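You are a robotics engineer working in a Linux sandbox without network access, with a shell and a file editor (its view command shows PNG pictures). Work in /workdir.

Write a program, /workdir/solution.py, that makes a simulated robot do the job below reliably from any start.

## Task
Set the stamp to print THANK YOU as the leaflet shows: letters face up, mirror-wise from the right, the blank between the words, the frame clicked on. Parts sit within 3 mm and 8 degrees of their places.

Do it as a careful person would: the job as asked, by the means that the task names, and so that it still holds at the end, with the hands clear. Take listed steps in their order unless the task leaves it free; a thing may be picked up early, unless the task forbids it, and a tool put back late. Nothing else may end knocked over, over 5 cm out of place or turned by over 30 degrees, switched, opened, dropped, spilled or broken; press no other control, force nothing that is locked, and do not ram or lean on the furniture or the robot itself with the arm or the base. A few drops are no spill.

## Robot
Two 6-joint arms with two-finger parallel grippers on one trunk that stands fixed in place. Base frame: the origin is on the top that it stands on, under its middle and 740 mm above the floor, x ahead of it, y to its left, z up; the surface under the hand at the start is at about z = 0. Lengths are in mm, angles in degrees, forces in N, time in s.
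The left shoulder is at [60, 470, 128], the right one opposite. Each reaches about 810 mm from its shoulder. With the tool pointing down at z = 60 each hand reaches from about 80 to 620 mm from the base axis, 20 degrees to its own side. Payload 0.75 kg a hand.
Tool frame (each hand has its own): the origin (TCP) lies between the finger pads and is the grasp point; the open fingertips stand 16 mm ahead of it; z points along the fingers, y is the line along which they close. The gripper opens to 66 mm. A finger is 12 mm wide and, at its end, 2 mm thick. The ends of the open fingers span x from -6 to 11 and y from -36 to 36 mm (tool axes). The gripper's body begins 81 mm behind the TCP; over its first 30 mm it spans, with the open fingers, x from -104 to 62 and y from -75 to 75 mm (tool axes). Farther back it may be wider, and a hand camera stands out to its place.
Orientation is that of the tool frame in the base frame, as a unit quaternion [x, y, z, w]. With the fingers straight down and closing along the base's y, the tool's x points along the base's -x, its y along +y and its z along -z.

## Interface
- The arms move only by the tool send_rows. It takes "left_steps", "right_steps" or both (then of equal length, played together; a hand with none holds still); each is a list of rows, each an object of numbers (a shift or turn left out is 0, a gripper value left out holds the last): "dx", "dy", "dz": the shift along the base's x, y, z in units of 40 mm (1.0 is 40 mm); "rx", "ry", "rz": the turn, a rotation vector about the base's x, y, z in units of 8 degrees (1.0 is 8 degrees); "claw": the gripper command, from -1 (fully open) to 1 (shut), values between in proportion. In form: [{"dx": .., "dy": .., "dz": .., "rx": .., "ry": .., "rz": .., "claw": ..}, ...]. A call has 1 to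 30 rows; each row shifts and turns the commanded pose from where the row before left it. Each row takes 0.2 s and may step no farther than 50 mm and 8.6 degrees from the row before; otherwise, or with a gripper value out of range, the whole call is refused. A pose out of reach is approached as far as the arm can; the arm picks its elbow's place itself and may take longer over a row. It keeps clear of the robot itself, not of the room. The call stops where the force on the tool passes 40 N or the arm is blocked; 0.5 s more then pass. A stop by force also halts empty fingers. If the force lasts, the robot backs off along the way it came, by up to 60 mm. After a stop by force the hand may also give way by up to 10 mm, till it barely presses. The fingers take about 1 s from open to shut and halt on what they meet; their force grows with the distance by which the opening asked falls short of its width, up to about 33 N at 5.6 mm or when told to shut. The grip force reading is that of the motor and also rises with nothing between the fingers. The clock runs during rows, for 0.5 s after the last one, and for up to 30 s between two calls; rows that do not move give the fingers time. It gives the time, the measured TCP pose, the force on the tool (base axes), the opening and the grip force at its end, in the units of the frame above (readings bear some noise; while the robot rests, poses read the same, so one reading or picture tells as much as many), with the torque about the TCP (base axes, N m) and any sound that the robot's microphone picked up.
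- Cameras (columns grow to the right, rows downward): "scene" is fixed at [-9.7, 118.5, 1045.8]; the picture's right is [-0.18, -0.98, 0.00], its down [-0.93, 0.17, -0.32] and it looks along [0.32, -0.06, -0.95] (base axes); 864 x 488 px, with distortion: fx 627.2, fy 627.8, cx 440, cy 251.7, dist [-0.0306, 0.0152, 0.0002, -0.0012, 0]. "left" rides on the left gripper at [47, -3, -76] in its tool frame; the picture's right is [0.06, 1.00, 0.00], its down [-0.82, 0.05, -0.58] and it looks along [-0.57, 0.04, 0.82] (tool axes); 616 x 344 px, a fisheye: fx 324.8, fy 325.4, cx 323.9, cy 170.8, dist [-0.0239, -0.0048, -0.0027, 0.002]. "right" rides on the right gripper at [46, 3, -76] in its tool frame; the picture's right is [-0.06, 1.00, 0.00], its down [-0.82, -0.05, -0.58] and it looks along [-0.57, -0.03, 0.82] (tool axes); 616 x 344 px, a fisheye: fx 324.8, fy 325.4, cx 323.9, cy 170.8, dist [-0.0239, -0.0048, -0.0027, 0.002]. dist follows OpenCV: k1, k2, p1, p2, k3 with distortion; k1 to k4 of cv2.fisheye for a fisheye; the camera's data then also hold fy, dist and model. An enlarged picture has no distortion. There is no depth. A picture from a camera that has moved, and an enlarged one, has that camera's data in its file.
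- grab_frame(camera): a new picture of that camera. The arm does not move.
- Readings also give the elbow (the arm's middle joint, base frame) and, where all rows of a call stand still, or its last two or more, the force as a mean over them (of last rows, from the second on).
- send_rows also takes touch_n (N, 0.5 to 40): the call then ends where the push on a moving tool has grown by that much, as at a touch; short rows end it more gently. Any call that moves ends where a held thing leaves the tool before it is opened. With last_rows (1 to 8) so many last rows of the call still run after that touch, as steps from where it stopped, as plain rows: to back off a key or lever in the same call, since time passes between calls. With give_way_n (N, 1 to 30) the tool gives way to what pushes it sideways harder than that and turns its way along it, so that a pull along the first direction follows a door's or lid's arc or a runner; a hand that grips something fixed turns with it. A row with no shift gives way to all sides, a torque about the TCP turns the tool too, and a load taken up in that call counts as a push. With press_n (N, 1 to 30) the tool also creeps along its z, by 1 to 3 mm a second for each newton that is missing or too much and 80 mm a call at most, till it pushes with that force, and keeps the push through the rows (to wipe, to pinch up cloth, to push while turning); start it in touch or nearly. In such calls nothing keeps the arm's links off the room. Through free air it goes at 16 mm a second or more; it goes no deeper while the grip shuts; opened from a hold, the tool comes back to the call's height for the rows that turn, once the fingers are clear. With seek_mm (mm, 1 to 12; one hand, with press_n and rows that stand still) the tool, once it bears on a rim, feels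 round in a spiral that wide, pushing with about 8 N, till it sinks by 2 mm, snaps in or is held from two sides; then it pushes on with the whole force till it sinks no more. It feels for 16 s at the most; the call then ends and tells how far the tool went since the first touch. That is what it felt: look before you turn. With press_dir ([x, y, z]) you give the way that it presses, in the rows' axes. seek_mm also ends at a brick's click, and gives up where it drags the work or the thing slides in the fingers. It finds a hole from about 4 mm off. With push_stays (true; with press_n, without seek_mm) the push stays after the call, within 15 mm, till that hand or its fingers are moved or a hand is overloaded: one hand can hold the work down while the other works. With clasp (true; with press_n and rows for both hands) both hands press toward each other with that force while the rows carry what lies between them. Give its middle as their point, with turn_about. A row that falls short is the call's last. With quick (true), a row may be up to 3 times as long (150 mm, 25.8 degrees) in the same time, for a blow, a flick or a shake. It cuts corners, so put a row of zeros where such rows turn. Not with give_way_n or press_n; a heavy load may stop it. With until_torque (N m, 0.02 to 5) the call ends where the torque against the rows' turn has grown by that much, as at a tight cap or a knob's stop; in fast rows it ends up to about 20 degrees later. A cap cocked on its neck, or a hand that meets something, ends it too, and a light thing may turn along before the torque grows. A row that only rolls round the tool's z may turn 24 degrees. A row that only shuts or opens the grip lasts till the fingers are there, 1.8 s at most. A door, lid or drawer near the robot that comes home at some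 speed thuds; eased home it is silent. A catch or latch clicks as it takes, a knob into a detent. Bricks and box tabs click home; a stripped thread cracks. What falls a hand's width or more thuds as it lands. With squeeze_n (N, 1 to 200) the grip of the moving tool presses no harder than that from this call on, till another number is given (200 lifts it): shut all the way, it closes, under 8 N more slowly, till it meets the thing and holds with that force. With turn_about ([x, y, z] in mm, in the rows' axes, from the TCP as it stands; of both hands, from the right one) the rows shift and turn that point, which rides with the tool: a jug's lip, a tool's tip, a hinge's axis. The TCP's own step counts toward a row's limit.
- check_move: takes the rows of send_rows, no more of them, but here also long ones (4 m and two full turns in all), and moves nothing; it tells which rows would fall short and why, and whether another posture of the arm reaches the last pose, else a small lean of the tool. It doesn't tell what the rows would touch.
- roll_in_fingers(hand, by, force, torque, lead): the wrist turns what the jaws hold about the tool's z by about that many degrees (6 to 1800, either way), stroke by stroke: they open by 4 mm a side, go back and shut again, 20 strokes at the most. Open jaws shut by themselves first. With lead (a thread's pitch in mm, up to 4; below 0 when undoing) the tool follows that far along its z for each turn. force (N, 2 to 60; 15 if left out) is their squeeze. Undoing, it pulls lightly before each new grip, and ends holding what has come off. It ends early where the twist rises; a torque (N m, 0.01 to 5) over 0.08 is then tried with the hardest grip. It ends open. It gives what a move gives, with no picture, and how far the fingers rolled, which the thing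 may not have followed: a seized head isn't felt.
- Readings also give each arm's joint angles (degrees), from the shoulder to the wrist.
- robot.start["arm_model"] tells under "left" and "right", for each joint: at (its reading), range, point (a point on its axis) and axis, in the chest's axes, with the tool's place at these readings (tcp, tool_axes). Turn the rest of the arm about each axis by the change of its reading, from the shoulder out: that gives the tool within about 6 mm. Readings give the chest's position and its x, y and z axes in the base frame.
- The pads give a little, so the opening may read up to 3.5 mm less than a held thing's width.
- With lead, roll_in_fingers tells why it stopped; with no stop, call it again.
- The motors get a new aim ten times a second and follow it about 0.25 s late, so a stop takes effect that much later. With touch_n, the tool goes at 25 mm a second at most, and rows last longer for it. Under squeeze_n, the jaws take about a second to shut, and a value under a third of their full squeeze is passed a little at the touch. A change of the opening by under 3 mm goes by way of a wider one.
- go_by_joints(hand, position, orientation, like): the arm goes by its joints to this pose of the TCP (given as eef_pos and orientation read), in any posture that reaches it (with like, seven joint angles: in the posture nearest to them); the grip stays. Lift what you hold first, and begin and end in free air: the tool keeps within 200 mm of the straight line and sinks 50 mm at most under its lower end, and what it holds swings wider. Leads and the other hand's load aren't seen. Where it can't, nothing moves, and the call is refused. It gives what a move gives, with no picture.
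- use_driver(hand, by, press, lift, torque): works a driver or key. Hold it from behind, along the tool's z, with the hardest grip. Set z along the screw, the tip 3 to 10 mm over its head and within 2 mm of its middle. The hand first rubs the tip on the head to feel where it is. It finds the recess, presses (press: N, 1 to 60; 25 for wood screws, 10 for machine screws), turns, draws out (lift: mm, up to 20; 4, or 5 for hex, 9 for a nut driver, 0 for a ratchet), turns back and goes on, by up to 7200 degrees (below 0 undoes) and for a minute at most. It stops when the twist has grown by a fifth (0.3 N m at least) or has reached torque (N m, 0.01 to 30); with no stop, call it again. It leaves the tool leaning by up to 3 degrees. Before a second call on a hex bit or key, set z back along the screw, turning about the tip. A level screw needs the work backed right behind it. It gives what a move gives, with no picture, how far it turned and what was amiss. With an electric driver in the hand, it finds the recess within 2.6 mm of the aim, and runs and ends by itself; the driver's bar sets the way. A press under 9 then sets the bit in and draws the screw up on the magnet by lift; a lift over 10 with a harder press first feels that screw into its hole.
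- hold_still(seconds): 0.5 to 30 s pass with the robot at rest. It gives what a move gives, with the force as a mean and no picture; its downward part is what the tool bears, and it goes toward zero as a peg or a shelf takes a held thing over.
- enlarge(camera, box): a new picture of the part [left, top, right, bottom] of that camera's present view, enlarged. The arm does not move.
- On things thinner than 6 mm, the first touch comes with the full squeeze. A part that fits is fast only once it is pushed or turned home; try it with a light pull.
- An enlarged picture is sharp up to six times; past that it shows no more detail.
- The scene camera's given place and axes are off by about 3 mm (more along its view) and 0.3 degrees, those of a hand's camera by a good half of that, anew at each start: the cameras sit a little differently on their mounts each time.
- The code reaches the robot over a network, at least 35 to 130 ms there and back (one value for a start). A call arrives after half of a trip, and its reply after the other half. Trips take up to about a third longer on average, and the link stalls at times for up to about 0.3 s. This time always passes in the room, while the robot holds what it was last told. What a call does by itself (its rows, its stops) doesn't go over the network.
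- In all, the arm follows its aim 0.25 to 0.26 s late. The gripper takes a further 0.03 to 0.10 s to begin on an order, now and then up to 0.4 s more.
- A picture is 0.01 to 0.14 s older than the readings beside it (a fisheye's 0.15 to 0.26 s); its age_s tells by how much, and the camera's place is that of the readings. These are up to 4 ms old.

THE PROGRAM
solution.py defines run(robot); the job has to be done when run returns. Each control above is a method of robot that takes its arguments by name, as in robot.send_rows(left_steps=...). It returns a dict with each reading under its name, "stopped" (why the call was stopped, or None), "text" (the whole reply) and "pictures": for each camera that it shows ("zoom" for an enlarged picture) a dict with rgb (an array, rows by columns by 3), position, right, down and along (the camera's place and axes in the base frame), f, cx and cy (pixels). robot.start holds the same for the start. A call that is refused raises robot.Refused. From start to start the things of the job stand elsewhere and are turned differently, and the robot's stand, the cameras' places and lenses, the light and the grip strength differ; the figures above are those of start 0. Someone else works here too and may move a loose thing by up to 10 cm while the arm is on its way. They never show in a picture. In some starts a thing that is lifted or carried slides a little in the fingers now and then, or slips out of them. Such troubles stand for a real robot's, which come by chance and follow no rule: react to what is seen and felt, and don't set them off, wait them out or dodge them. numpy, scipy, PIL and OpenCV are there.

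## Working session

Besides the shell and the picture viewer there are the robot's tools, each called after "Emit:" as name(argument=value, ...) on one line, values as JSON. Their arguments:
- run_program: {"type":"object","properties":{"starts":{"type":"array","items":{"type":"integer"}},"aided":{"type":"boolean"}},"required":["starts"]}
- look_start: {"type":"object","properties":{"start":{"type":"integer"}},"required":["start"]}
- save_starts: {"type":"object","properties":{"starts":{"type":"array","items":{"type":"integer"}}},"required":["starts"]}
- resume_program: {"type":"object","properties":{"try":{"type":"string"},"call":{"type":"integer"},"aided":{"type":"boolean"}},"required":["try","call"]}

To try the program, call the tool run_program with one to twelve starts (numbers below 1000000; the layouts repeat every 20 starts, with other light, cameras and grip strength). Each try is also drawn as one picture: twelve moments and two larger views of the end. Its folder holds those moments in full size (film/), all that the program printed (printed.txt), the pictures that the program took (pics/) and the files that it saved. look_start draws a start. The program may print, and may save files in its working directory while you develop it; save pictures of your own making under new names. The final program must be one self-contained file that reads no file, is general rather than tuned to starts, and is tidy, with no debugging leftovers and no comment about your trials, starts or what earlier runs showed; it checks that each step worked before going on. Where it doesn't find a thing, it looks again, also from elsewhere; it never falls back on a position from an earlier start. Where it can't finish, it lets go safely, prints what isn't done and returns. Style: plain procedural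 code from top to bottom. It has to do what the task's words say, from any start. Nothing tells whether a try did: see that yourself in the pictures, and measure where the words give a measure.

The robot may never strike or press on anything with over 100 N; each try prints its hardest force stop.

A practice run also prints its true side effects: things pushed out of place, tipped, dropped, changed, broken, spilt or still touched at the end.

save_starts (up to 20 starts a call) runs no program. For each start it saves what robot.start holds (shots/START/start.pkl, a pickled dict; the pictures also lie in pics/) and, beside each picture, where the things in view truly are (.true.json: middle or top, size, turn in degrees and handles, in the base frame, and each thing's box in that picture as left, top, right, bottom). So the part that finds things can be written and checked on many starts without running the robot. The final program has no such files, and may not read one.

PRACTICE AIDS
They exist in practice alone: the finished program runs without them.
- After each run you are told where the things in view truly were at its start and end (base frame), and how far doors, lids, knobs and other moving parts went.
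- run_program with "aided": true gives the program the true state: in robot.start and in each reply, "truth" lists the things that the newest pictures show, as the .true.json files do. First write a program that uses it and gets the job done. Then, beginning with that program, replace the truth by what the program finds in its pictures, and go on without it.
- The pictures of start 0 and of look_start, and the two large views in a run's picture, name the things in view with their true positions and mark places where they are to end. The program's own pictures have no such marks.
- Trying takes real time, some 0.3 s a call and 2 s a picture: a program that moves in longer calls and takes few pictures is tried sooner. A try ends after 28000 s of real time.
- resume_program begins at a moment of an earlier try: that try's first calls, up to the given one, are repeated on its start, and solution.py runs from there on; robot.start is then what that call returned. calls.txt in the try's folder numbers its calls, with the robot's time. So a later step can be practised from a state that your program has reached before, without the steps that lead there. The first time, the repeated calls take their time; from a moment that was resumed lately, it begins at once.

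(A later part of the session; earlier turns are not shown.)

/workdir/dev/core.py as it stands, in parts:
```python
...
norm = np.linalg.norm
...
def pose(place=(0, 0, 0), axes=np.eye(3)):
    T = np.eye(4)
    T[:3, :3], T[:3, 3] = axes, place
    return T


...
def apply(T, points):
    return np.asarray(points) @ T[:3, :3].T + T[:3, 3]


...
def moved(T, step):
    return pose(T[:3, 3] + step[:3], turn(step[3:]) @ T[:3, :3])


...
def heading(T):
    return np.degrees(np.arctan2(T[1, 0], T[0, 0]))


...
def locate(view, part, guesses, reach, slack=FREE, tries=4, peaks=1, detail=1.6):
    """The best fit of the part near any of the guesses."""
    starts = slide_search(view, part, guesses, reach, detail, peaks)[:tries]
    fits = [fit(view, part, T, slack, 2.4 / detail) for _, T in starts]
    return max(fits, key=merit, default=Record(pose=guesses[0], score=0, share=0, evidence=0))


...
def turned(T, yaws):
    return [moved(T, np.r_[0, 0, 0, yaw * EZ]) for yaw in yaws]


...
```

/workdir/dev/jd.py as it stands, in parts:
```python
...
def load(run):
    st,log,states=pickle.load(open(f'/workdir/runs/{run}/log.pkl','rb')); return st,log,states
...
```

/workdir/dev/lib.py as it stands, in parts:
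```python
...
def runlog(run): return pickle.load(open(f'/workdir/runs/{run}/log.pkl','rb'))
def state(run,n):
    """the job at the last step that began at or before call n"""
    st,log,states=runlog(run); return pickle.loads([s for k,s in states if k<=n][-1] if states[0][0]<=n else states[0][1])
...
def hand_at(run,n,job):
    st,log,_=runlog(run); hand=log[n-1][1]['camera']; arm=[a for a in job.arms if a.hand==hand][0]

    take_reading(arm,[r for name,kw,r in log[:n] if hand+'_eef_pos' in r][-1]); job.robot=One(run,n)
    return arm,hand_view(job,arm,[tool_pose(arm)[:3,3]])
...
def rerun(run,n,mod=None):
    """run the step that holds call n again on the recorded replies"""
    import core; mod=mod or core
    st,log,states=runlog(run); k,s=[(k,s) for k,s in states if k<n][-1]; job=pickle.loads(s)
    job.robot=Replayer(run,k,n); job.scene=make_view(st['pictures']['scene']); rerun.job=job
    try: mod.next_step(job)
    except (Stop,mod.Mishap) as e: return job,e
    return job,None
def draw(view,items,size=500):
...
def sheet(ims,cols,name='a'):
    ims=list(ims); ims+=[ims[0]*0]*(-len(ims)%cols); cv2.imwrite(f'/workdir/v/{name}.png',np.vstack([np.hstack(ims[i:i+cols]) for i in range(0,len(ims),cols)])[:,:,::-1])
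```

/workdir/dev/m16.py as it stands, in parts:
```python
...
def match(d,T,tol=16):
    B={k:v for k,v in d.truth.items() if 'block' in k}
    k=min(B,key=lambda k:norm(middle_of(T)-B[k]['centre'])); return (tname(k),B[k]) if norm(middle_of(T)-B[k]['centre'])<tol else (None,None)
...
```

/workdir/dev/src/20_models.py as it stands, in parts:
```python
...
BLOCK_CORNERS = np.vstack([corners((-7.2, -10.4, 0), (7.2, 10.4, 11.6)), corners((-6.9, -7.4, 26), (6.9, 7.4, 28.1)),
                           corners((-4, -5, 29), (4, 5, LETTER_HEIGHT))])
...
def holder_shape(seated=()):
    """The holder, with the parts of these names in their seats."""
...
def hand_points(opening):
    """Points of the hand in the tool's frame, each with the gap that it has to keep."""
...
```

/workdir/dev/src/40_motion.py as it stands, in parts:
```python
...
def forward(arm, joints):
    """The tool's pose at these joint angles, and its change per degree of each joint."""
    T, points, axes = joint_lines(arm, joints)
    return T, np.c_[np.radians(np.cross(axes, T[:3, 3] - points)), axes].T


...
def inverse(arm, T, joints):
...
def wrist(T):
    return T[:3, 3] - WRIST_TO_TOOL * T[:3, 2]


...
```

View /workdir/v/a.png

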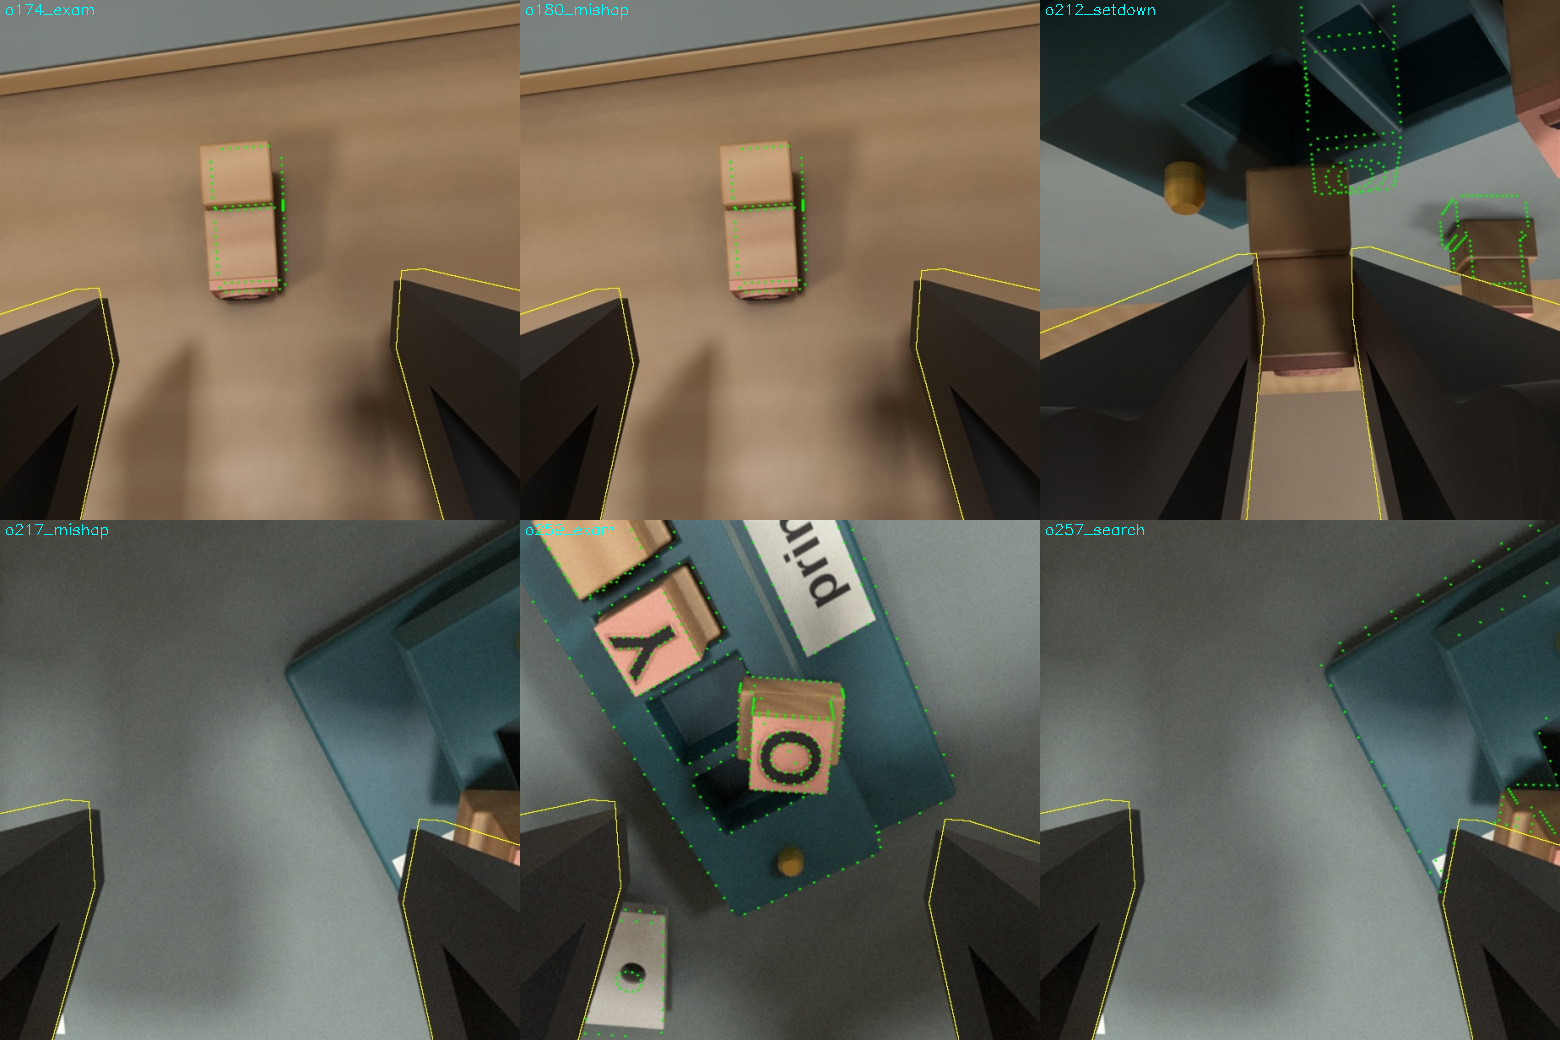

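```bash
cd /workdir && cat dev/lib.py && cat dev/src/30_vision.py
```

```text
import sys; sys.path.insert(0,'/workdir/dev')
from core import *
import pickle,json,glob,time
exec(open('/workdir/dev/devlib.py').read().split('class Recorder')[0]); exec('def overlay'+open('/workdir/dev/devlib.py').read().split('def overlay')[1].split('def grip')[0])
def undist_scene(p):
    K=np.array([[p['f'],0,p['cx']],[0,p['fy'],p['cy']],[0,0,1]]); K2=K.copy(); K2[1,1]=p['f']
    q=dict(p); q['rgb']=cv2.undistort(p['rgb'],K,np.array(p['dist']),None,K2); return q
def truths(s):
    T={}
    for f in sorted(glob.glob(f'/workdir/shots/{s%20}/pics/*.true.json')):
        d=json.load(open(f)); d=d if isinstance(d,list) else d.get('things',d)
        for t in d: T[t['name']]=t
    return T
def pic(p):
    p=dict(p); p['rgb']=cv2.imdecode(p['rgb'],1); return p
def wrap(a,m=360): return (a+m/2)%m-m/2
class Fake:
    """scene camera from the tiles of run 005"""
    def __init__(s,n):
        s.start=pickle.load(open(f'/workdir/shots/{n}/start.pkl','rb')); s.truth,am,log=pickle.load(open(f'/workdir/runs/005_start{n}/log.pkl','rb'))
        s.full=undist_scene([e[3] for e in log if e[0]=='pic' and e[2]=='full'][0]); s.tiles=[e[3] for e in log if e[0]=='pic' and e[2]=='tile']; s.n=0
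    def enlarge(s,camera,box):
        s.n+=1; p=s.full; w=max(box[2]-box[0],(box[3]-box[1])*16/9); k=864/w; c=np.array([box[0]+box[2],box[1]+box[3]])/2
        q=dict(p,f=p['f']*k,cx=431.5+(p['cx']-c[0])*k,cy=242.5+(p['cy']-c[1])*k); im=np.zeros((486,864,3),np.uint8)
        for t in [p]+s.tiles:
            z=q['f']/t['f']; src=t['rgb'] if z>.8 else cv2.GaussianBlur(t['rgb'],(0,0),.4/z)
            M=np.float32([[z,0,q['cx']-z*t['cx']],[0,z,q['cy']-z*t['cy']]]); m=np.zeros(src.shape[:2],np.uint8); m[2:-2,2:-2]=1
            m=cv2.warpAffine(m,M,(864,486),flags=0)>0; im[m]=cv2.warpAffine(src,M,(864,486),flags=cv2.INTER_CUBIC)[m]
        q['rgb']=im; return dict(pictures=dict(zoom=q))
def views(*runs,kind=None):
    out=[]
    for run in runs:
        for d in pickle.load(open(f'/workdir/runs/{run}/views.pkl','rb')):
            if kind is None or d['kind'] in kind: out.append(Record(**d))
    return out
def view_of(d):
    return Record(camera=d.camera,image=cv2.imdecode(d.png,1).astype(np.float32),blurred={},maps={},focal=d.focal,centre=d.centre,masked=cv2.imdecode(d.mask,0),covers=[])
R10=('010_start0','010_start1','010_start3','010_start6')
import functools
@functools.cache
def runlog(run): return pickle.load(open(f'/workdir/runs/{run}/log.pkl','rb'))
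def state(run,n):
    """the job at the last step that began at or before call n"""
    st,log,states=runlog(run); return pickle.loads([s for k,s in states if k<=n][-1] if states[0][0]<=n else states[0][1])
class One:
    def __init__(s,run,n): s.start,log,_=runlog(run); s.r=log[n-1][2]
    def enlarge(s,**k): return dict(s.r,pictures=dict(zoom=pic(s.r['pictures']['zoom'])))
def hand_at(run,n,job):
    st,log,_=runlog(run); hand=log[n-1][1]['camera']; arm=[a for a in job.arms if a.hand==hand][0]

    take_reading(arm,[r for name,kw,r in log[:n] if hand+'_eef_pos' in r][-1]); job.robot=One(run,n)
    return arm,hand_view(job,arm,[tool_pose(arm)[:3,3]])
def fake(n):
    """scene camera from run 005 (int) or from the first survey of a traced run"""
    if isinstance(n,int):
        r=Fake(n); r.truths=truths(n); return r
    st,log,states=runlog(n); r=Fake.__new__(Fake); r.start=st; r.n=0
    P=[pic(x['pictures']['zoom']) for name,kw,x in log[:states[0][0] or states[1][0]] if name=='enlarge' and kw['camera']=='scene']
    r.full=P[0]; r.tiles=sorted(P[1:],key=lambda p:p['f']); r.truths=truths(int(n.split('start')[1])); return r
def fake_job(n):
    r=fake(n); arms=[make_arm(r.start,h) for h in('left','right')]
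    for a in arms: a.joints=posture(a,raised(home(a),6))
    return Record(robot=r,arms=arms,scene=make_view(r.start['pictures']['scene']),levelling=np.eye(4),board=None,leaflet=None,holder=None,frame=None,blocks=[],seated=(),unsearched=[],phantoms=[],failures=[],last_seen=None,busy=None,last_holder=None,last_frame=None)
class Stop(Exception): pass
class Replayer:
    def __init__(s,run,first,last): s.start,s.log,_=runlog(run); s.n=first; s.last=last; s.Refused=Stop
    def __getattr__(s,name):
        def call(**kw):
            if s.n>=s.last: raise Stop()
            nm,k,r=s.log[s.n]; s.n+=1; assert nm==name,(nm,name,s.n)
            return dict(r,pictures={c:pic(p) for c,p in r['pictures'].items()})
        return call
def rerun(run,n,mod=None):
    """run the step that holds call n again on the recorded replies"""
    import core; mod=mod or core
    st,log,states=runlog(run); k,s=[(k,s) for k,s in states if k<n][-1]; job=pickle.loads(s)
    job.robot=Replayer(run,k,n); job.scene=make_view(st['pictures']['scene']); rerun.job=job
    try: mod.next_step(job)
    except (Stop,mod.Mishap) as e: return job,e
    return job,None
def draw(view,items,size=500):
    im=view.image.astype(np.uint8).copy(); im[view.masked>0]//=2
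    im=(255*(im/255)**.7).astype(np.uint8)
    for part,T in items:
        P,px,n,w=visible_edges(view,part,T); k=in_sight(view,P); px,n=px[k],n[k]
        if not len(px): continue
        sc=pixels_per_mm(view,P[k].mean(0)); off,cl=nearest_edges(view,px,n,max(1,.15*sc),sc); fo=cl*np.exp(-.5*(off/max(1,.15*sc))**2)
        for u,q,l in zip(px,fo,cl): cv2.circle(im,(int(u[0]*16),int(u[1]*16)),24,(0,255,0) if q>.6 else (0,0,255) if l<.6 else (255,0,0),-1,cv2.LINE_AA,4)
    return cv2.resize(im,(size,size*im.shape[0]//im.shape[1]),interpolation=cv2.INTER_AREA)
def sheet(ims,cols,name='a'):
    ims=list(ims); ims+=[ims[0]*0]*(-len(ims)%cols); cv2.imwrite(f'/workdir/v/{name}.png',np.vstack([np.hstack(ims[i:i+cols]) for i in range(0,len(ims),cols)])[:,:,::-1])
# ---------------------------------------------------------------- fitting shapes to pictures

# How far a fit may shift along and turn about the base's x, y and z.
FREE = 10, 10, 10, 5, 5, 10
RESTING = 10, 10, .02, .02, .02, 10
LOOSE = 10, 10, 5, 20, 20, 20
PADDING = 130


def make_view(picture):
    axes = np.array([picture["right"], picture["down"], picture["along"]]).T
    return Record(camera=pose(picture["position"], Rotation.from_matrix(axes).as_matrix()),
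                  image=picture["rgb"].astype(np.float32), blurred={}, maps={},
                  focal=picture["f"], centre=np.array([picture["cx"], picture["cy"]]),
                  masked=np.zeros(picture["rgb"].shape[:2], np.uint8), covers=[])


def altered(view, **changes):
    return Record(**{**vars(view), **changes})


def project(view, points):
    local = (np.asarray(points) - view.camera[:3, 3]) @ view.camera[:3, :3]
    return view.focal * local[..., :2] / np.maximum(local[..., 2:], 1) + view.centre


def back_project(view, pixel, z):
    ray = view.camera[:3, :3] @ np.r_[(pixel - view.centre) / view.focal, 1]
    return view.camera[:3, 3] + ray * (z - view.camera[2, 3]) / ray[2]


def pixels_per_mm(view, point):
    return view.focal / max(1, (point - view.camera[:3, 3]) @ view.camera[:3, 2])


def in_picture(view, pixels):
    return ((pixels > 3) & (pixels < np.array(view.masked.shape[::-1]) - 4)).all(1)


def in_sight(view, points):
    """Which points lie in the picture, clear of the fingers and of the parts that cover them."""
    pixels = project(view, points)
    seen = in_picture(view, pixels)
    seen[seen] = view.masked[tuple(pixels[seen].astype(int).T[::-1])] == 0
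    for part, T in view.covers:
        seen &= ~hidden(part, apply(inv(T), points), apply(inv(T), view.camera[:3, 3]))
    return seen


def masking(view, solids):
    """The view with these convex solids, each given by its corners, left out."""
    masked = view.masked.copy()
    for points in solids:
        ahead = apply(inv(view.camera), points)[:, 2] > 20
        if ahead.any():
            outline = cv2.convexHull(project(view, points[ahead]).astype(np.int32))
            cv2.fillConvexPoly(masked, outline, 1)
            cv2.polylines(masked, [outline], True, 1, 3)
    return altered(view, masked=masked, maps={}, covers=[])


def solids_of(part, T):
    """The part's boxes in short pieces, so that those behind the camera can be left out."""
    return [apply(T, corners((x0, *low[1:]), (x1, *high[1:])))
            for low, high in part.boxes for x0, x1 in pairwise(np.linspace(low[0], high[0], 9))]


def hidden(part, points, eye):
    rays = eye - points + 1e-9
    behind = np.zeros(len(points), bool)
    for low, high in part.boxes:
        a, b = (low - points) / rays, (high - points) / rays
        behind |= np.maximum(np.minimum(a, b).max(1), 0) < np.minimum(np.maximum(a, b).min(1), 1)
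    return behind


def visible_edges(view, part, T):
    """Where the part's edges should show: points, pixels, normals in the picture and weights."""
    eye = apply(inv(T), view.camera[:3, 3])
    place, along, face1, face2, radius, weight = np.split(part.edges, [3, 6, 9, 12, 13], axis=1)
    sight = (eye - place) / norm(eye - place, axis=1, keepdims=True)
    facing = np.sort([(face1 * sight).sum(1), (face2 * sight).sum(1)], axis=0)
    side = np.cross(along, sight)
    side *= np.sign((side * (face1 + face2)).sum(1, keepdims=True)) / (norm(side, axis=1, keepdims=True) + 1e-9)
    crease = facing[0] > .03
    local = place + radius * np.where(crease[:, None], (face1 + face2) * .707, side)
    keep = (facing[1] > .03) & ~(crease & (facing[0] < .12)) & ~hidden(part, local, eye)
    points = apply(T, local[keep])
    pixels = project(view, points)
    tangent = project(view, points + .1 * along[keep] @ T[:3, :3].T) - pixels
    normals = tangent[:, ::-1] * [1, -1] / (norm(tangent, axis=1, keepdims=True) + 1e-9)
    return points, pixels, normals, weight[keep, 0]


def sample(image, pixels):
    pixels = pixels.astype(np.float32)
    return cv2.remap(image, pixels[..., 0], pixels[..., 1], cv2.INTER_LINEAR, borderMode=cv2.BORDER_REPLICATE)


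def stress_colour(change):
    grey = change.mean(-1, keepdims=True)
    return (grey + 2 * (change - grey)) / np.sqrt(3)


def nearest_edges(view, pixels, normals, spread, scale):
    """For each pixel, how far along its normal the likeliest edge lies, and how distinct that is."""
    step = max(.7, spread / 4)
    reach = int(np.ceil(2.5 * spread / step))
    level = round(2 * np.log2(step)) if step > 1.2 else 0
    if level not in view.blurred:
        view.blurred[level] = cv2.GaussianBlur(view.image, (0, 0), .55 * 2 ** (level / 2)) if level else view.image
    offsets = np.arange(-reach - 1, reach + 2) * step
    line = pixels[:, None] + normals[:, None] * offsets[:, None]
    aside = normals[:, None, ::-1] * [1, -1] * scale
    colours = np.mean([sample(view.blurred[level], line + k * aside) for k in (-.5, -.25, 0, .25, .5)], axis=0)
    slope = norm(stress_colour(colours[:, 2:] - colours[:, :-2]), axis=2) / (colours.mean((1, 2))[:, None] + 25)
    clarity = slope ** 2 / (slope ** 2 + .05 ** 2)
    before, middle, after = slope[:, :-2], slope[:, 1:-1], slope[:, 2:]
    offsets = offsets[2:-2]
    appeal = clarity[:, 1:-1] * middle ** .25 * (middle >= before) * (middle > after)
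    appeal *= np.exp(-.5 * (offsets / spread) ** 2)
    best = np.arange(len(pixels)), appeal.argmax(1)
    bend = np.minimum(before[best] - 2 * middle[best] + after[best], -1e-6)
    fraction = np.clip(.5 * (before[best] - after[best]) / bend, -.5, .5)
    return offsets[best[1]] + step * fraction, clarity[:, 1:-1][best] * (appeal[best] > 0)


def fit(view, part, start, slack=FREE, first_spread=1.5):
    """Move a pose till the part's edges lie on the picture's. The score is the share of edges found."""
    T, prior = start, np.diag(1 / np.square(slack, dtype=float))
    eye, axes = view.camera[:3, 3], view.camera[:3, :3]
    for spread in np.geomspace(first_spread, .15, 7):
        points, pixels, normals, weights = visible_edges(view, part, T)
        seen = in_sight(view, points)
        if seen.sum() < 15:
            return Record(pose=start, score=0, share=0, evidence=0)
        points, pixels, normals, weights = points[seen], pixels[seen], normals[seen], weights[seen]
        scale = pixels_per_mm(view, points.mean(0))
        spread = max(1, spread * scale)
        offsets, clarity = nearest_edges(view, pixels, normals, spread, scale)
        local = (points - eye) @ axes
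        pull = np.c_[normals, -(normals * local[:, :2]).sum(1) / local[:, 2]] * view.focal / local[:, 2:] @ axes.T
        slopes = np.c_[pull, np.radians(np.cross(points - T[:3, 3], pull))]
        back, errors = difference(start, T), offsets
        for width in spread * np.array([1, 1, .5, .5, .5]):
            trust = weights * clarity / (1 + (errors / width) ** 2) ** 2 / (2 * spread ** 2)
            step = np.linalg.solve(slopes.T * trust @ slopes + prior, slopes.T @ (trust * offsets) + prior @ back)
            errors = offsets - slopes @ step
        T = moved(T, step)
    found = clarity * np.exp(-.5 * (errors / max(1, .15 * scale)) ** 2)
    return Record(pose=T, score=found @ weights / weights.sum(), share=seen.mean(), evidence=(found - .4) @ weights)


def edge_maps(view, zoom):
    """For each of twelve directions, how much each pixel of the shrunk picture looks like such an edge."""
    if zoom not in view.maps:
        small = cv2.resize(view.image, None, fx=zoom, fy=zoom, interpolation=cv2.INTER_AREA)
        small = cv2.GaussianBlur(small, (0, 0), .6)
        light = cv2.blur(small.mean(2), (7, 7))[..., None] + 25
        dx, dy = (stress_colour(cv2.Sobel(small, -1, *order) / 4 / light) for order in ((1, 0), (0, 1)))
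        power = (dx * dx + dy * dy).sum(2)
        strength = power / (power + .08 ** 2) * (cv2.dilate(cv2.resize(view.masked, small.shape[1::-1]), None) == 0)
        double = np.arctan2(2 * (dx * dy).sum(2), (dx * dx - dy * dy).sum(2))
        maps = [cv2.GaussianBlur(strength * (np.cos(off) + np.cos(2 * off)) / 2, (0, 0), .7)
                for off in (double - k * np.pi / 6 for k in range(12))]
        view.maps[zoom] = np.pad(np.float32(maps), ((0, 0), (PADDING, PADDING), (PADDING, PADDING)))
    return view.maps[zoom]


def slide_search(view, part, guesses, reach, detail=1.6, peaks=1):
    """Slide each guess up to reach mm over the picture, seen at detail px a mm; gives (score, pose), best first."""
    points = np.vstack([apply(T, part.edges[::9, :3]) for T in guesses[::len(guesses) // 12 + 1]])
    middle = np.average(points, axis=0, weights=in_picture(view, project(view, points)) + 1e-3)
    scale = pixels_per_mm(view, middle)
    zoom = 2 ** (np.clip(round(3 * np.log2(detail / scale)), -15, 0) / 3)
    margin = min(int(reach * zoom * scale) + 2, PADDING // 2)
    windows = sliding_window_view(edge_maps(view, zoom), (2 * margin + 1,) * 2, axis=(1, 2))
    sparse = Record(edges=part.edges[::len(part.edges) // 400 + 1], boxes=part.boxes)
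    found = []
    for T in guesses:
        _, pixels, normals, weights = visible_edges(view, sparse, T)
        cells = np.round((pixels + .5) * zoom - .5).astype(int) + PADDING - margin
        near = ((cells >= 0) & (cells < windows.shape[2:0:-1])).all(1)
        if near.sum() < 15:
            continue
        directions = np.round(np.arctan2(normals[near, 1], normals[near, 0]) * 12 / np.pi).astype(int) % 12
        scores = np.tensordot(np.float32(weights[near] / weights.sum()),
                              windows[directions, cells[near, 1], cells[near, 0]], 1)
        for _ in range(peaks):
            _, score, _, cell = cv2.minMaxLoc(scores)
            place = back_project(view, project(view, middle) + (np.array(cell) - margin) / zoom, middle[2])
            found.append((score, pose(place - middle) @ T))
            cv2.circle(scores, cell, 6, -1, -1)
    return sorted(found, key=lambda hit: -hit[0])


def merit(found):
    return found.score * min(1, .5 + found.share)


def locate(view, part, guesses, reach, slack=FREE, tries=4, peaks=1, detail=1.6):
    """The best fit of the part near any of the guesses."""
    starts = slide_search(view, part, guesses, reach, detail, peaks)[:tries]
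    fits = [fit(view, part, T, slack, 2.4 / detail) for _, T in starts]
    return max(fits, key=merit, default=Record(pose=guesses[0], score=0, share=0, evidence=0))


@cache
def stencil_of(letter, yaw):
    """The letter, dark on light, at five pixels a mm."""
    outlines = [np.int32(16 * (20 * (line @ turn(yaw * EZ)[:2, :2].T) + 117.5)) for line in GLYPHS[letter]]
    fine = cv2.fillPoly(np.ones((236, 236), np.float32), outlines, 0, 8, 4)
    return cv2.resize(fine, (59, 59), interpolation=cv2.INTER_AREA)


def read_letter(view, T):
    """The letter on a block at this pose, the pose with that letter's "up", and how clear the reading is."""
    sight = apply(inv(T), view.camera[:3, 3]) - LETTER_HEIGHT * EZ
    sight /= norm(sight)
    x, y = np.meshgrid(*[np.arange(-37, 38) / 5] * 2)
    face = apply(T, np.dstack([x, y, np.full(x.shape, LETTER_HEIGHT)]))
    if sight[2] < .25 or in_sight(view, face[10:-10:5, 10:-10:5].reshape(-1, 3)).mean() < .9:
        return None, T, 0
    sharpness = pixels_per_mm(view, T[:3, 3]) * sight[2]
    patch = sample(view.image, project(view, face))[..., 0]
    dark, light = np.percentile(patch[16:-16, 16:-16], (8, 92))
    if dark > np.interp(sharpness, (2, 4), (.72, .55)) * light:
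        return "blank", T, min(1, sharpness / 3)
    patch = np.minimum(patch, np.percentile(patch[16:-16, 16:-16], 65) if sharpness > 2.5 else 255).astype(np.float32)
    ranking = []
    for letter, yaw in product(GLYPHS, range(0, 360, 90 if T[2, 2] > .9 else 180)):
        stencil = cv2.GaussianBlur(stencil_of(letter, yaw), (0, 0), .8 + 3 / sharpness)
        ranking.append((cv2.matchTemplate(patch, stencil, cv2.TM_CCOEFF_NORMED).max(), letter, yaw))
    likeness, letter, yaw = max(ranking)
    rival = max(other for other, name, _ in ranking if name != letter)
    clarity = float(np.clip(min((likeness - .5) / .3, (likeness - rival) / .08, sharpness / 1.5), 0, 1))
    return (letter, T @ spin(yaw * EZ), clarity) if clarity > .15 else (None, T, 0)
```

```bash
cd /workdir && cat dev/trace.py
```

```text
# ================= DEV ONLY
import pickle, traceback, time, copy
np.set_printoptions(precision=1, suppress=True, linewidth=200)
DEV = Record(calls=0, t=0, depth=0, view=None, views=0, truth={}, log=[], cpu0=time.process_time(), states=[], job=None)
def say(*a):
    with open('log.txt','a') as f: print(f"[{DEV.calls:3d} {DEV.t:6.1f}s cpu{time.process_time()-DEV.cpu0:5.0f}]"+'  '*DEV.depth, *a, file=f)
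class Recorder:
    def __init__(s, robot): s.robot=robot; s.start=robot.start; s.Refused=robot.Refused
    def __getattr__(s, name):
        def call(**kw):
            r=getattr(s.robot,name)(**kw)
            DEV.calls+=1; DEV.t=r.get('time_s',DEV.t)
            for t in r.get('truth') or []: DEV.truth[t['name']]=t
            k={a:b for a,b in r.items() if a!='pictures'}
            k['pictures']={c:{a:(b if a!='rgb' else cv2.imencode('.png',b)[1]) for a,b in p.items()} for c,p in (r.get('pictures') or {}).items() if c=='zoom'}
            DEV.log.append((name,kw,k))
            if r.get('stopped'): say('STOPPED',r['stopped'])
            for l in r.get('text','').split('\n'):
                if 'heard' in l: say('HEARD',l)
            return r
        return call
def overlay(name, view, items):
    im=view.image.astype(np.uint8).copy()
    im[cv2.morphologyEx(view.masked,cv2.MORPH_GRADIENT,np.ones((2,2),np.uint8))>0]=(255,255,0)
    covers,view.covers=view.covers,[]
    for part,T in items:
        P,px,n,w=visible_edges(view,part,T)
        for u in px[in_sight(view,P)]: cv2.circle(im,(int(u[0]*16),int(u[1]*16)),14,(0,255,0),-1,cv2.LINE_AA,4)
    view.covers=covers
    cv2.imwrite(f'o{DEV.calls:03d}_{name}.jpg',im[:,:,::-1])
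def P(T):
    if T is None: return 'None'
    return f"{T[:3,3]} h{heading(T):.1f} z{np.round(T[:3,2],2).tolist()}"
def B(b):
    if b is None: return 'None'
    return f"{b.name} {P(b.pose)} cl{getattr(b,'clarity',0):.2f} sc{getattr(b,'score',0):.2f}"
def all_parts(job):
    return known_parts(job)+[(shape_of(a.load.name),a.load.pose) for a in job.arms if a.load and a.load is not job.frame]
def wrap(name, before=None, after=None):
    f=globals()[name]
    def g(*a,**k):
        if before: say(name, before(*a,**k))
        DEV.depth+=1
        try: r=f(*a,**k)
        finally: DEV.depth-=1
        if after:
            m=after(r,*a,**k)
            if m is not None: say('=',name, m)
        return r
    globals()[name]=g
def setview(r,*a,**k): DEV.view=r
wrap('hand_view',after=setview)
def ov(name):
    overlay(name,DEV.view,all_parts(DEV.job)); return ''
def a_survey(r,job,*a,**k):
    DEV.job=job
    say('holder',P(job.holder)); say('frame',B(job.frame)); say('leaflet',P(job.leaflet)); say('board',P(job.board))
    for b in job.blocks: say('  ',B(b))
    return ''
wrap('survey',lambda *a,**k:'',a_survey)
wrap('calibrate_arm',lambda job,arm:arm.hand,lambda r,job,arm:f"bias {arm.bias} mount {arm.mount[:3,3]}"+ov('calib'))
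wrap('search_further',lambda job:job.unsearched[:1],lambda r,job:ov('search'))
wrap('inspect',lambda job,b:B(b))
wrap('move_on',lambda job,b:B(b))
wrap('plan_move',None,lambda r,*a:'None' if r is None else f"{r.arm.hand} cost {r.cost:.0f} seat {r.detail.seat is not None} grip {P(r.detail.grip.pose)} tool {P(r.poses[0])} -> {P(r.poses[1])}")
wrap('examine_block',None,lambda r,job,arm,*a:B(r)+f" bias {arm.bias}"+ov('exam'))
wrap('examine_frame',None,lambda r,job,*a:B(r)+ov('examf'))
wrap('grasp',None,lambda r,job,arm,*a:f"{r} open {arm.opening} held {difference(arm.held,inv(arm.grip.pose)) if r else ''}")
wrap('insert',lambda *a:'',lambda r,*a:r)
wrap('set_down',lambda job,arm,rest:P(rest),lambda r,*a:ov('setdown'))
wrap('set_aside',lambda *a:'')
wrap('compare_with_seat',None,lambda r,job,arm,goal,wide:f"{'W' if wide else ''}{'' if r else 'UNSEEN'} err {difference(inv(job.holder)@arm.load.pose,goal)} held {difference(arm.held,inv(arm.grip.pose))} holder {P(job.holder)} sc {DEV.sc[-3:]}"+ov('cmp'))
wrap('approach',None,lambda r,job,arm,goal,*a,**k:f"{difference(tool_pose(arm),goal)[:3]}")
wrap('survey_again',lambda *a:'')
DEV.sc=[]
def a_sc(r,*a,**k): DEV.sc=DEV.sc[-5:]+[round(float(r.score),2)]
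wrap('refine',None,a_sc); wrap('locate',None,a_sc)
wrap('confirm_seat',None,lambda r,job,arm,t:f"{seat_error(job,t)} seated {job.seated} sc {DEV.sc[-3:]}"+ov('conf'))
wrap('check_letters',lambda *a:'',lambda r,job:f"{job.seated}"+ov('row'))
wrap('press_frame',lambda *a:'',lambda r,job:job.clicked)
wrap('recover',lambda *a:'')
wrap('leave',lambda *a:'')
def b_step(job):
    DEV.job=job
    s=copy.copy(job); s.robot=None; s.scene=None
    DEV.states.append((DEV.calls,pickle.dumps(s)))
    return '-'*20
_next=next_step
def next_step(job):
    b_step(job)
    try: _next(job)
    except Mishap as m:
        say('MISHAP',m)
        try: ov('mishap')
        except Exception: pass
        raise
    if DEV.t>LIMIT: raise SystemError('time limit')
LIMIT=1100
_run=run
def run(robot):
    try: _run(Recorder(robot))
    except Exception:
        say(traceback.format_exc()); print(traceback.format_exc()[-700:])
    finally:
        print('time',DEV.t,'calls',DEV.calls,'cpu',round(time.process_time()-DEV.cpu0))
        st={a:b for a,b in robot.start.items()}
        pickle.dump((st,DEV.log,DEV.states),open('log.pkl','wb'))
```

```bash
cd /workdir && export OMP_NUM_THREADS=1 OPENBLAS_NUM_THREADS=1 && cat > dev/q1.py <<'E'
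from lib import *
np.set_printoptions(precision=1,suppress=True,linewidth=200)
run='014_start43'
st,log,states=runlog(run)
job,e=rerun(run,205); print(e)
arm=job.arms[1]
print('bias',arm.bias,'load',arm.load and arm.load.name)
job,e=rerun(run,206); arm=job.arms[1]
cmd0=None
for n in (205,206,208,209,210,211,212):
    name,kw,r=log[n-1]
    rows=kw['right_steps']
    print(n,len(rows),r['right_eef_pos'],r['right_joint angles'],r['right_wrist_force'],r['right_gripper_width'],r['time_s'],r['stopped'])
# commanded path of 206, backwards from arm.command
job,e=rerun(run,207); arm=job.arms[1]
T=arm.command; path=[T]
for row in log[205][1]['right_steps'][::-1]:
    s=np.array([row[k] for k in('dx','dy','dz','rx','ry','rz')])*[40,40,40,8,8,8]
    T=moved(T,-s); path.append(T)
j=arm.joints
out=[]
for T in path:
    j=inverse(arm,T,j); Tt=forward(arm,j+arm.bias-arm.sag)[0]
    pts=apply(Tt,hand_points(14)[:,:3]); k=pts[:,2].argmin()
    out.append(f"{Tt[:3,3]} z{Tt[:3,2].round(2).tolist()} low {pts[k]} load {apply(Tt@arm.held,BLOCK_CORNERS)[:,2].min():.0f} j {j} wrist {wrist(Tt)}")
print('\n'.join(out[::-1]))
a,v=hand_at(run,207,job)
part=holder_shape(job.seated)
for T in (job.holder,state(run,260).holder):
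    f=locate(v,part,turned(T,range(-30,31,5)),60,tries=8,peaks=2,detail=.6); print(f.score,f.pose[:3,3],heading(f.pose))
print('cam',v.camera[:3,3])
sheet([draw(v,[(part,job.holder)]),draw(v,[(part,state(run,260).holder)]),draw(v,[(part,f.pose)])],3)
E
cd dev && python q1.py
```

```text
bias [ 1.3  0.4 -0.3 -6.   0.7 -1.6] load O
205 3 [164.9, -230.1, 9.9] [92.4, 6.7, 0.0, 139.1, -45.4, 53.9, -41.0] [0.2, 1.0, 3.7] 13.1 479.0 None
206 27 [337.5, 131.5, 79.9] [58.5, 42.1, 0.0, 67.5, 44.7, 33.8, -52.8] [-0.7, -3.9, 14.7] 13.1 485.1 None
208 7 [337.2, 138.0, 76.6] [59.5, 42.5, 0.0, 67.7, 43.6, 30.4, -52.2] [1.5, -2.2, 23.0] 13.1 487.4 None
209 6 [336.2, 138.4, 74.1] [59.5, 42.9, 0.0, 67.5, 44.0, 30.7, -52.5] [1.7, 1.1, 25.0] 13.1 489.3 None
210 6 [331.9, 135.5, 67.0] [59.6, 42.8, 0.0, 68.6, 44.2, 30.9, -53.0] [0.7, -4.2, 26.0] 13.1 491.1 None
211 2 [325.8, 137.0, 66.6] [60.2, 42.8, 0.0, 68.6, 43.6, 31.2, -52.9] [-3.7, -8.9, 24.7] 26.0 492.4 None
212 4 [312.0, 105.6, 67.7] [59.5, 37.1, 0.0, 77.5, 44.8, 32.0, -55.1] [3.5, 10.6, 0.4] 26.2 493.8 None
[ 161.7 -217.6  -16.4] z[0.66, -0.06, -0.75] low [ 169.8 -227.4  -29.8] load -32 j [ 95.3  14.2 139.6 -50.   51.2 -31. ] wrist [  30.8 -206.2  134.1]
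[ 160.9 -208.6   14.9] z[0.65, -0.03, -0.76] low [ 169.  -217.8    1.1] load -1 j [ 95.3   7.9 138.5 -47.1  54.2 -36.1] wrist [  30.7 -203.5  166.2]
[ 160.9 -209.3   37.6] z[0.65, -0.02, -0.76] low [ 169.  -218.4   23.8] load 22 j [ 95.3   3.5 137.8 -44.4  57.3 -41. ] wrist [  30.7 -204.4  189. ]
[ 160.9 -209.9   60.4] z[0.65, -0.02, -0.76] low [ 169.  -219.    46.5] load 45 j [ 95.3  -0.6 136.7 -42.2  60.7 -45.5] wrist [  30.7 -205.3  211.8]
[ 172.  -188.9   55.3] z[0.59, -0.05, -0.81] low [ 178.3 -198.2   40.6] load 38 j [ 90.    2.6 131.1 -37.9  58.5 -48.7] wrist [  54.8 -178.4  216.6]
[ 182.2 -167.1   56.7] z[0.52, -0.05, -0.85] low [ 186.5 -176.    41.2] load 38 j [ 85.6   4.6 125.7 -33.   57.  -51.4] wrist [  78.5 -156.7  227.1]
[ 192.3 -145.5   58.2] z[0.45, -0.04, -0.89] low [ 194.8 -153.8   41.8] load 37 j [ 81.7   6.9 120.4 -27.7  55.9 -53.8] wrist [ 102.3 -137.3  236.2]
[ 202.4 -123.9   59.5] z[0.38, -0.02, -0.92] low [ 203.  -131.3   42.6] load 36 j [ 78.3   9.2 115.2 -22.2  55.  -55.7] wrist [ 126.  -120.1  244. ]
[ 212.4 -102.5   60.9] z[0.32, 0.01, -0.95] low [ 211.3 -108.7   43.6] load 36 j [ 75.2  11.7 110.1 -16.6  54.4 -57. ] wrist [ 149.3 -104.9  250.4]
[222.4 -81.   62.2] z[0.25, 0.05, -0.97] low [219.6 -86.   44.6] load 35 j [ 72.5  14.3 105.2 -11.1  53.8 -57.9] wrist [171.9 -91.6 255.1]
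[232.4 -59.7  63.5] z[0.19, 0.1, -0.98] low [228.  -63.1  45.9] load 35 j [ 70.1  16.9 100.5  -5.6  53.2 -57.8] wrist [193.6 -80.  258.3]
[242.3 -38.4  64.8] z[0.14, 0.16, -0.98] low [243.2 -47.7  47. ] load 35 j [ 67.9  19.6  96.   -0.2  52.5 -57.6] wrist [214.  -69.9 259.9]
[252.1 -17.2  66. ] z[0.1, 0.22, -0.97] low [251.2 -25.1  47.6] load 35 j [ 66.   22.2  91.8   5.   51.6 -57. ] wrist [233.1 -61.  259.9]
[262.    4.1  67.2] z[0.06, 0.29, -0.96] low [259.4  -2.4  48.4] load 35 j [ 64.4  24.9  87.8  10.1  50.4 -56.1] wrist [250.5 -53.  258.3]
[271.8  25.2  68.4] z[0.03, 0.35, -0.93] low [267.6  20.6  49.4] load 36 j [ 63.   27.5  84.   15.   48.8 -54.8] wrist [266.3 -45.6 255. ]
[281.6  46.4  69.6] z[0.01, 0.43, -0.91] low [276.   43.6  50.5] load 37 j [ 61.9  30.2  80.4  19.9  46.9 -53.4] wrist [280.2 -38.5 250.3]
[291.3  67.5  70.7] z[-0.01, 0.5, -0.87] low [284.6  66.7  51.8] load 38 j [ 61.1  32.9  76.9  24.6  44.7 -51.8] wrist [292.4 -31.4 244.1]
[301.1  88.6  71.7] z[-0.01, 0.56, -0.83] low [293.4  89.9  53.3] load 40 j [ 60.4  35.7  73.5  29.3  42.1 -50.1] wrist [302.7 -24.  236.6]
[310.8 109.7  72.8] z[-0.0, 0.63, -0.78] low [302.4 113.1  54.9] load 41 j [ 60.   38.5  70.1  33.9  39.1 -48.3] wrist [311.2 -16.  227.9]
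[320.5 130.8  73.8] z[0.01, 0.69, -0.72] low [329.6 135.9  56.6] load 43 j [ 59.8  41.6  66.5  38.4  36.  -46.5] wrist [318.   -7.2 218.1]
[319.1 128.   54.1] z[0.01, 0.68, -0.73] low [328.  132.9  36.9] load 24 j [ 59.8  42.7  68.   39.7  34.4 -48.6] wrist [317.5  -8.1 200.2]
[324.3 126.7  47.7] z[0.02, 0.69, -0.73] low [333.4 131.6  30.5] load 17 j [ 59.4  43.3  68.4  40.7  33.3 -50. ] wrist [321.1 -10.2 193.1]
[324.3 126.7  47.7] z[0.02, 0.69, -0.73] low [333.4 131.6  30.5] load 17 j [ 59.4  43.3  68.4  40.7  33.3 -50. ] wrist [321.1 -10.2 193.1]
[315.8 130.3  41.3] z[0.01, 0.68, -0.73] low [324.8 135.3  24.1] load 11 j [ 60.2  43.8  68.6  41.3  32.8 -50.6] wrist [314.6  -6.4 186.9]
[314.1 130.7  34.9] z[0.0, 0.68, -0.73] low [323.1 135.7  17.7] load 4 j [ 60.3  44.3  68.9  41.9  32.3 -51.3] wrist [313.4  -5.7 180.8]
[312.4 131.1  28.5] z[0.0, 0.68, -0.73] low [321.4 136.   11.3] load -2 j [ 60.5  44.9  69.1  42.5  31.7 -51.9] wrist [312.2  -5.  174.7]
[312.5 131.1  24.5] z[0.0, 0.68, -0.73] low [321.4 136.    7.3] load -6 j [ 60.5  45.2  69.2  43.   31.3 -52.5] wrist [312.2  -5.  170.7]
[312.5 131.1  24.5] z[0.0, 0.68, -0.73] low [321.4 136.    7.3] load -6 j [ 60.5  45.2  69.2  43.   31.3 -52.5] wrist [312.2  -5.  170.7]
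0 [244.3  34.2  35.1] 168.97823635851398
0.4211038905774259 [247.4  81.4  35. ] -145.73835193030533
cam [324.2  42.4  88.4]
```

```bash
cd /workdir && export OMP_NUM_THREADS=1 OPENBLAS_NUM_THREADS=1 && cat > dev/q2.py <<'E'
from lib import *
import re
np.set_printoptions(precision=1,suppress=True,linewidth=200)
rows=[]
for d in sorted(glob.glob('/workdir/runs/01[34]_start*')):
    run=d.split('/')[-1]
    st,log,states=pickle.load(open(d+'/log.pkl','rb'))
    L=open(d+'/log.txt').read().split('\n'); ctx=''
    for i,l in enumerate(L):
        m=re.match(r'\[ *(\d+) .*?\] +(.*)',l)
        if not m: continue
        n,t=int(m[1]),m[2]
        if t.startswith('move_on'): ctx='look'
        elif t.startswith('= examine_block'): ctx='grasp' if ctx=='look' else ''
        elif t.startswith('= examine_frame'): ctx='graspF'
        elif t.startswith('insert'): ctx='ins0'
        elif t.startswith('set_down'): ctx='down0'
        elif t.startswith('press_frame'): ctx='press'
        elif t.startswith('= approach'):
            e=np.array(t.split('[')[1].strip(']').split(),float); name,kw,r=log[n-1]
            hand='left' if 'left_steps' in kw else 'right'
            rows.append((ctx,run,n,e,np.array(r[hand+'_wrist_force'])))
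            ctx={'ins0':'ins','down0':'down'}.get(ctx,ctx)
pickle.dump(rows,open('/tmp/q2.pkl','wb'))
for c in sorted({r[0] for r in rows}):
    R=[r for r in rows if r[0]==c]; ez=np.array([r[3][2] for r in R]); F=np.array([r[4][2] for r in R]); en=np.array([norm(r[3]) for r in R])
    print(c,len(R),'ez',np.percentile(ez,[0,1,10,50,90,99,100]),'|e|',np.percentile(en,[50,90,99,100]),'Fz',np.percentile(F,[0,1,10,50,90,99,100]))
for r in rows:
    if r[4][2]>12 or r[3][2]>6: print(r)
E
cd dev && python q2.py
```

```text
down 51 ez [-0.6 -0.6 -0.2  1.6  4.9 27.3 28.6] |e| [ 2.   5.1 29.  30.3] Fz [-0.6  0.4  1.9  4.2 11.  25.5 26. ]
down0 43 ez [-4.8 -4.7 -3.  -0.5  2.1 10.  15.4] |e| [ 1.9  4.3 12.7 17.9] Fz [ 0.8  1.   1.4  2.2  2.9  9.9 14.7]
grasp 289 ez [-10.8  -4.   -1.1   0.1   1.5   2.7   3.2] |e| [ 1.4  2.7  5.4 11.9] Fz [-1.8 -0.1  1.1  2.   2.9 21.9 31.3]
graspF 29 ez [-1.6 -1.5 -0.5  0.2  1.3  2.   2.3] |e| [1.4 3.  3.6 3.6] Fz [1.2 1.2 1.5 2.2 2.9 5.5 5.6]
ins 606 ez [-4.8 -2.2 -1.1  0.1  1.   2.4  9.3] |e| [1.1 2.2 3.4 9.3] Fz [-0.3  0.5  1.3  2.   2.8  3.2 12.9]
ins0 241 ez [-8.5 -7.4 -3.8 -1.1  1.4  2.9  4.7] |e| [ 2.   4.3  7.6 10.8] Fz [-0.1  0.7  1.4  2.1  2.7  3.4  3.7]
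look 306 ez [-21.5  -5.2  -2.5   0.1   2.1   3.3  13.4] |e| [ 1.8  3.4  9.1 29.1] Fz [-0.9 -0.5  1.3  2.2  2.9  3.4  4. ]
press 46 ez [-1.  -0.9 -0.7  0.   1.   1.8  2.1] |e| [1.1 1.9 2.2 2.3] Fz [0.6 0.7 1.5 2.  2.6 3.  3.1]
('down', '013_start38', 258, array([-2.6, -6.4, 11.3]), array([-1.7, -2. , -0.6]))
('look', '013_start38', 261, array([-14.1, -21.7,  13.4]), array([2.9, 3.5, 0.8]))
('ins', '014_start40', 255, array([ 0.4, -0.4,  9.3]), array([ 0.5, -3.9, 12.9]))
('grasp', '014_start43', 175, array([-5. ,  1.9,  2.8]), array([-11. ,  -3.4,  18.4]))
('grasp', '014_start43', 176, array([-3.1,  1.8,  2.9]), array([-14.5,  -5.3,  23.6]))
('grasp', '014_start43', 177, array([-1.2,  0.7,  3.2]), array([-12.6,  -5.3,  21.7]))
('grasp', '014_start43', 178, array([-3.9,  1.5,  2.7]), array([-17.8,  -6.9,  28.9]))
('grasp', '014_start43', 179, array([-2.8,  0.8,  2.7]), array([-18.8,  -9.3,  31.3]))
('down0', '014_start43', 206, array([ 9. ,  1.3, 15.4]), array([-0.7, -3.9, 14.7]))
('down', '014_start43', 208, array([ 8.4,  5.6, 28.6]), array([ 1.5, -2.2, 23. ]))
('down', '014_start43', 209, array([ 7.3,  5.9, 26. ]), array([ 1.7,  1.1, 25. ]))
('down', '014_start43', 210, array([ 3.1,  2.8, 19. ]), array([ 0.7, -4.2, 26. ]))
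('down', '014_start47', 238, array([1. , 1.2, 3.9]), array([-1.7,  2.7, 15.1]))
```

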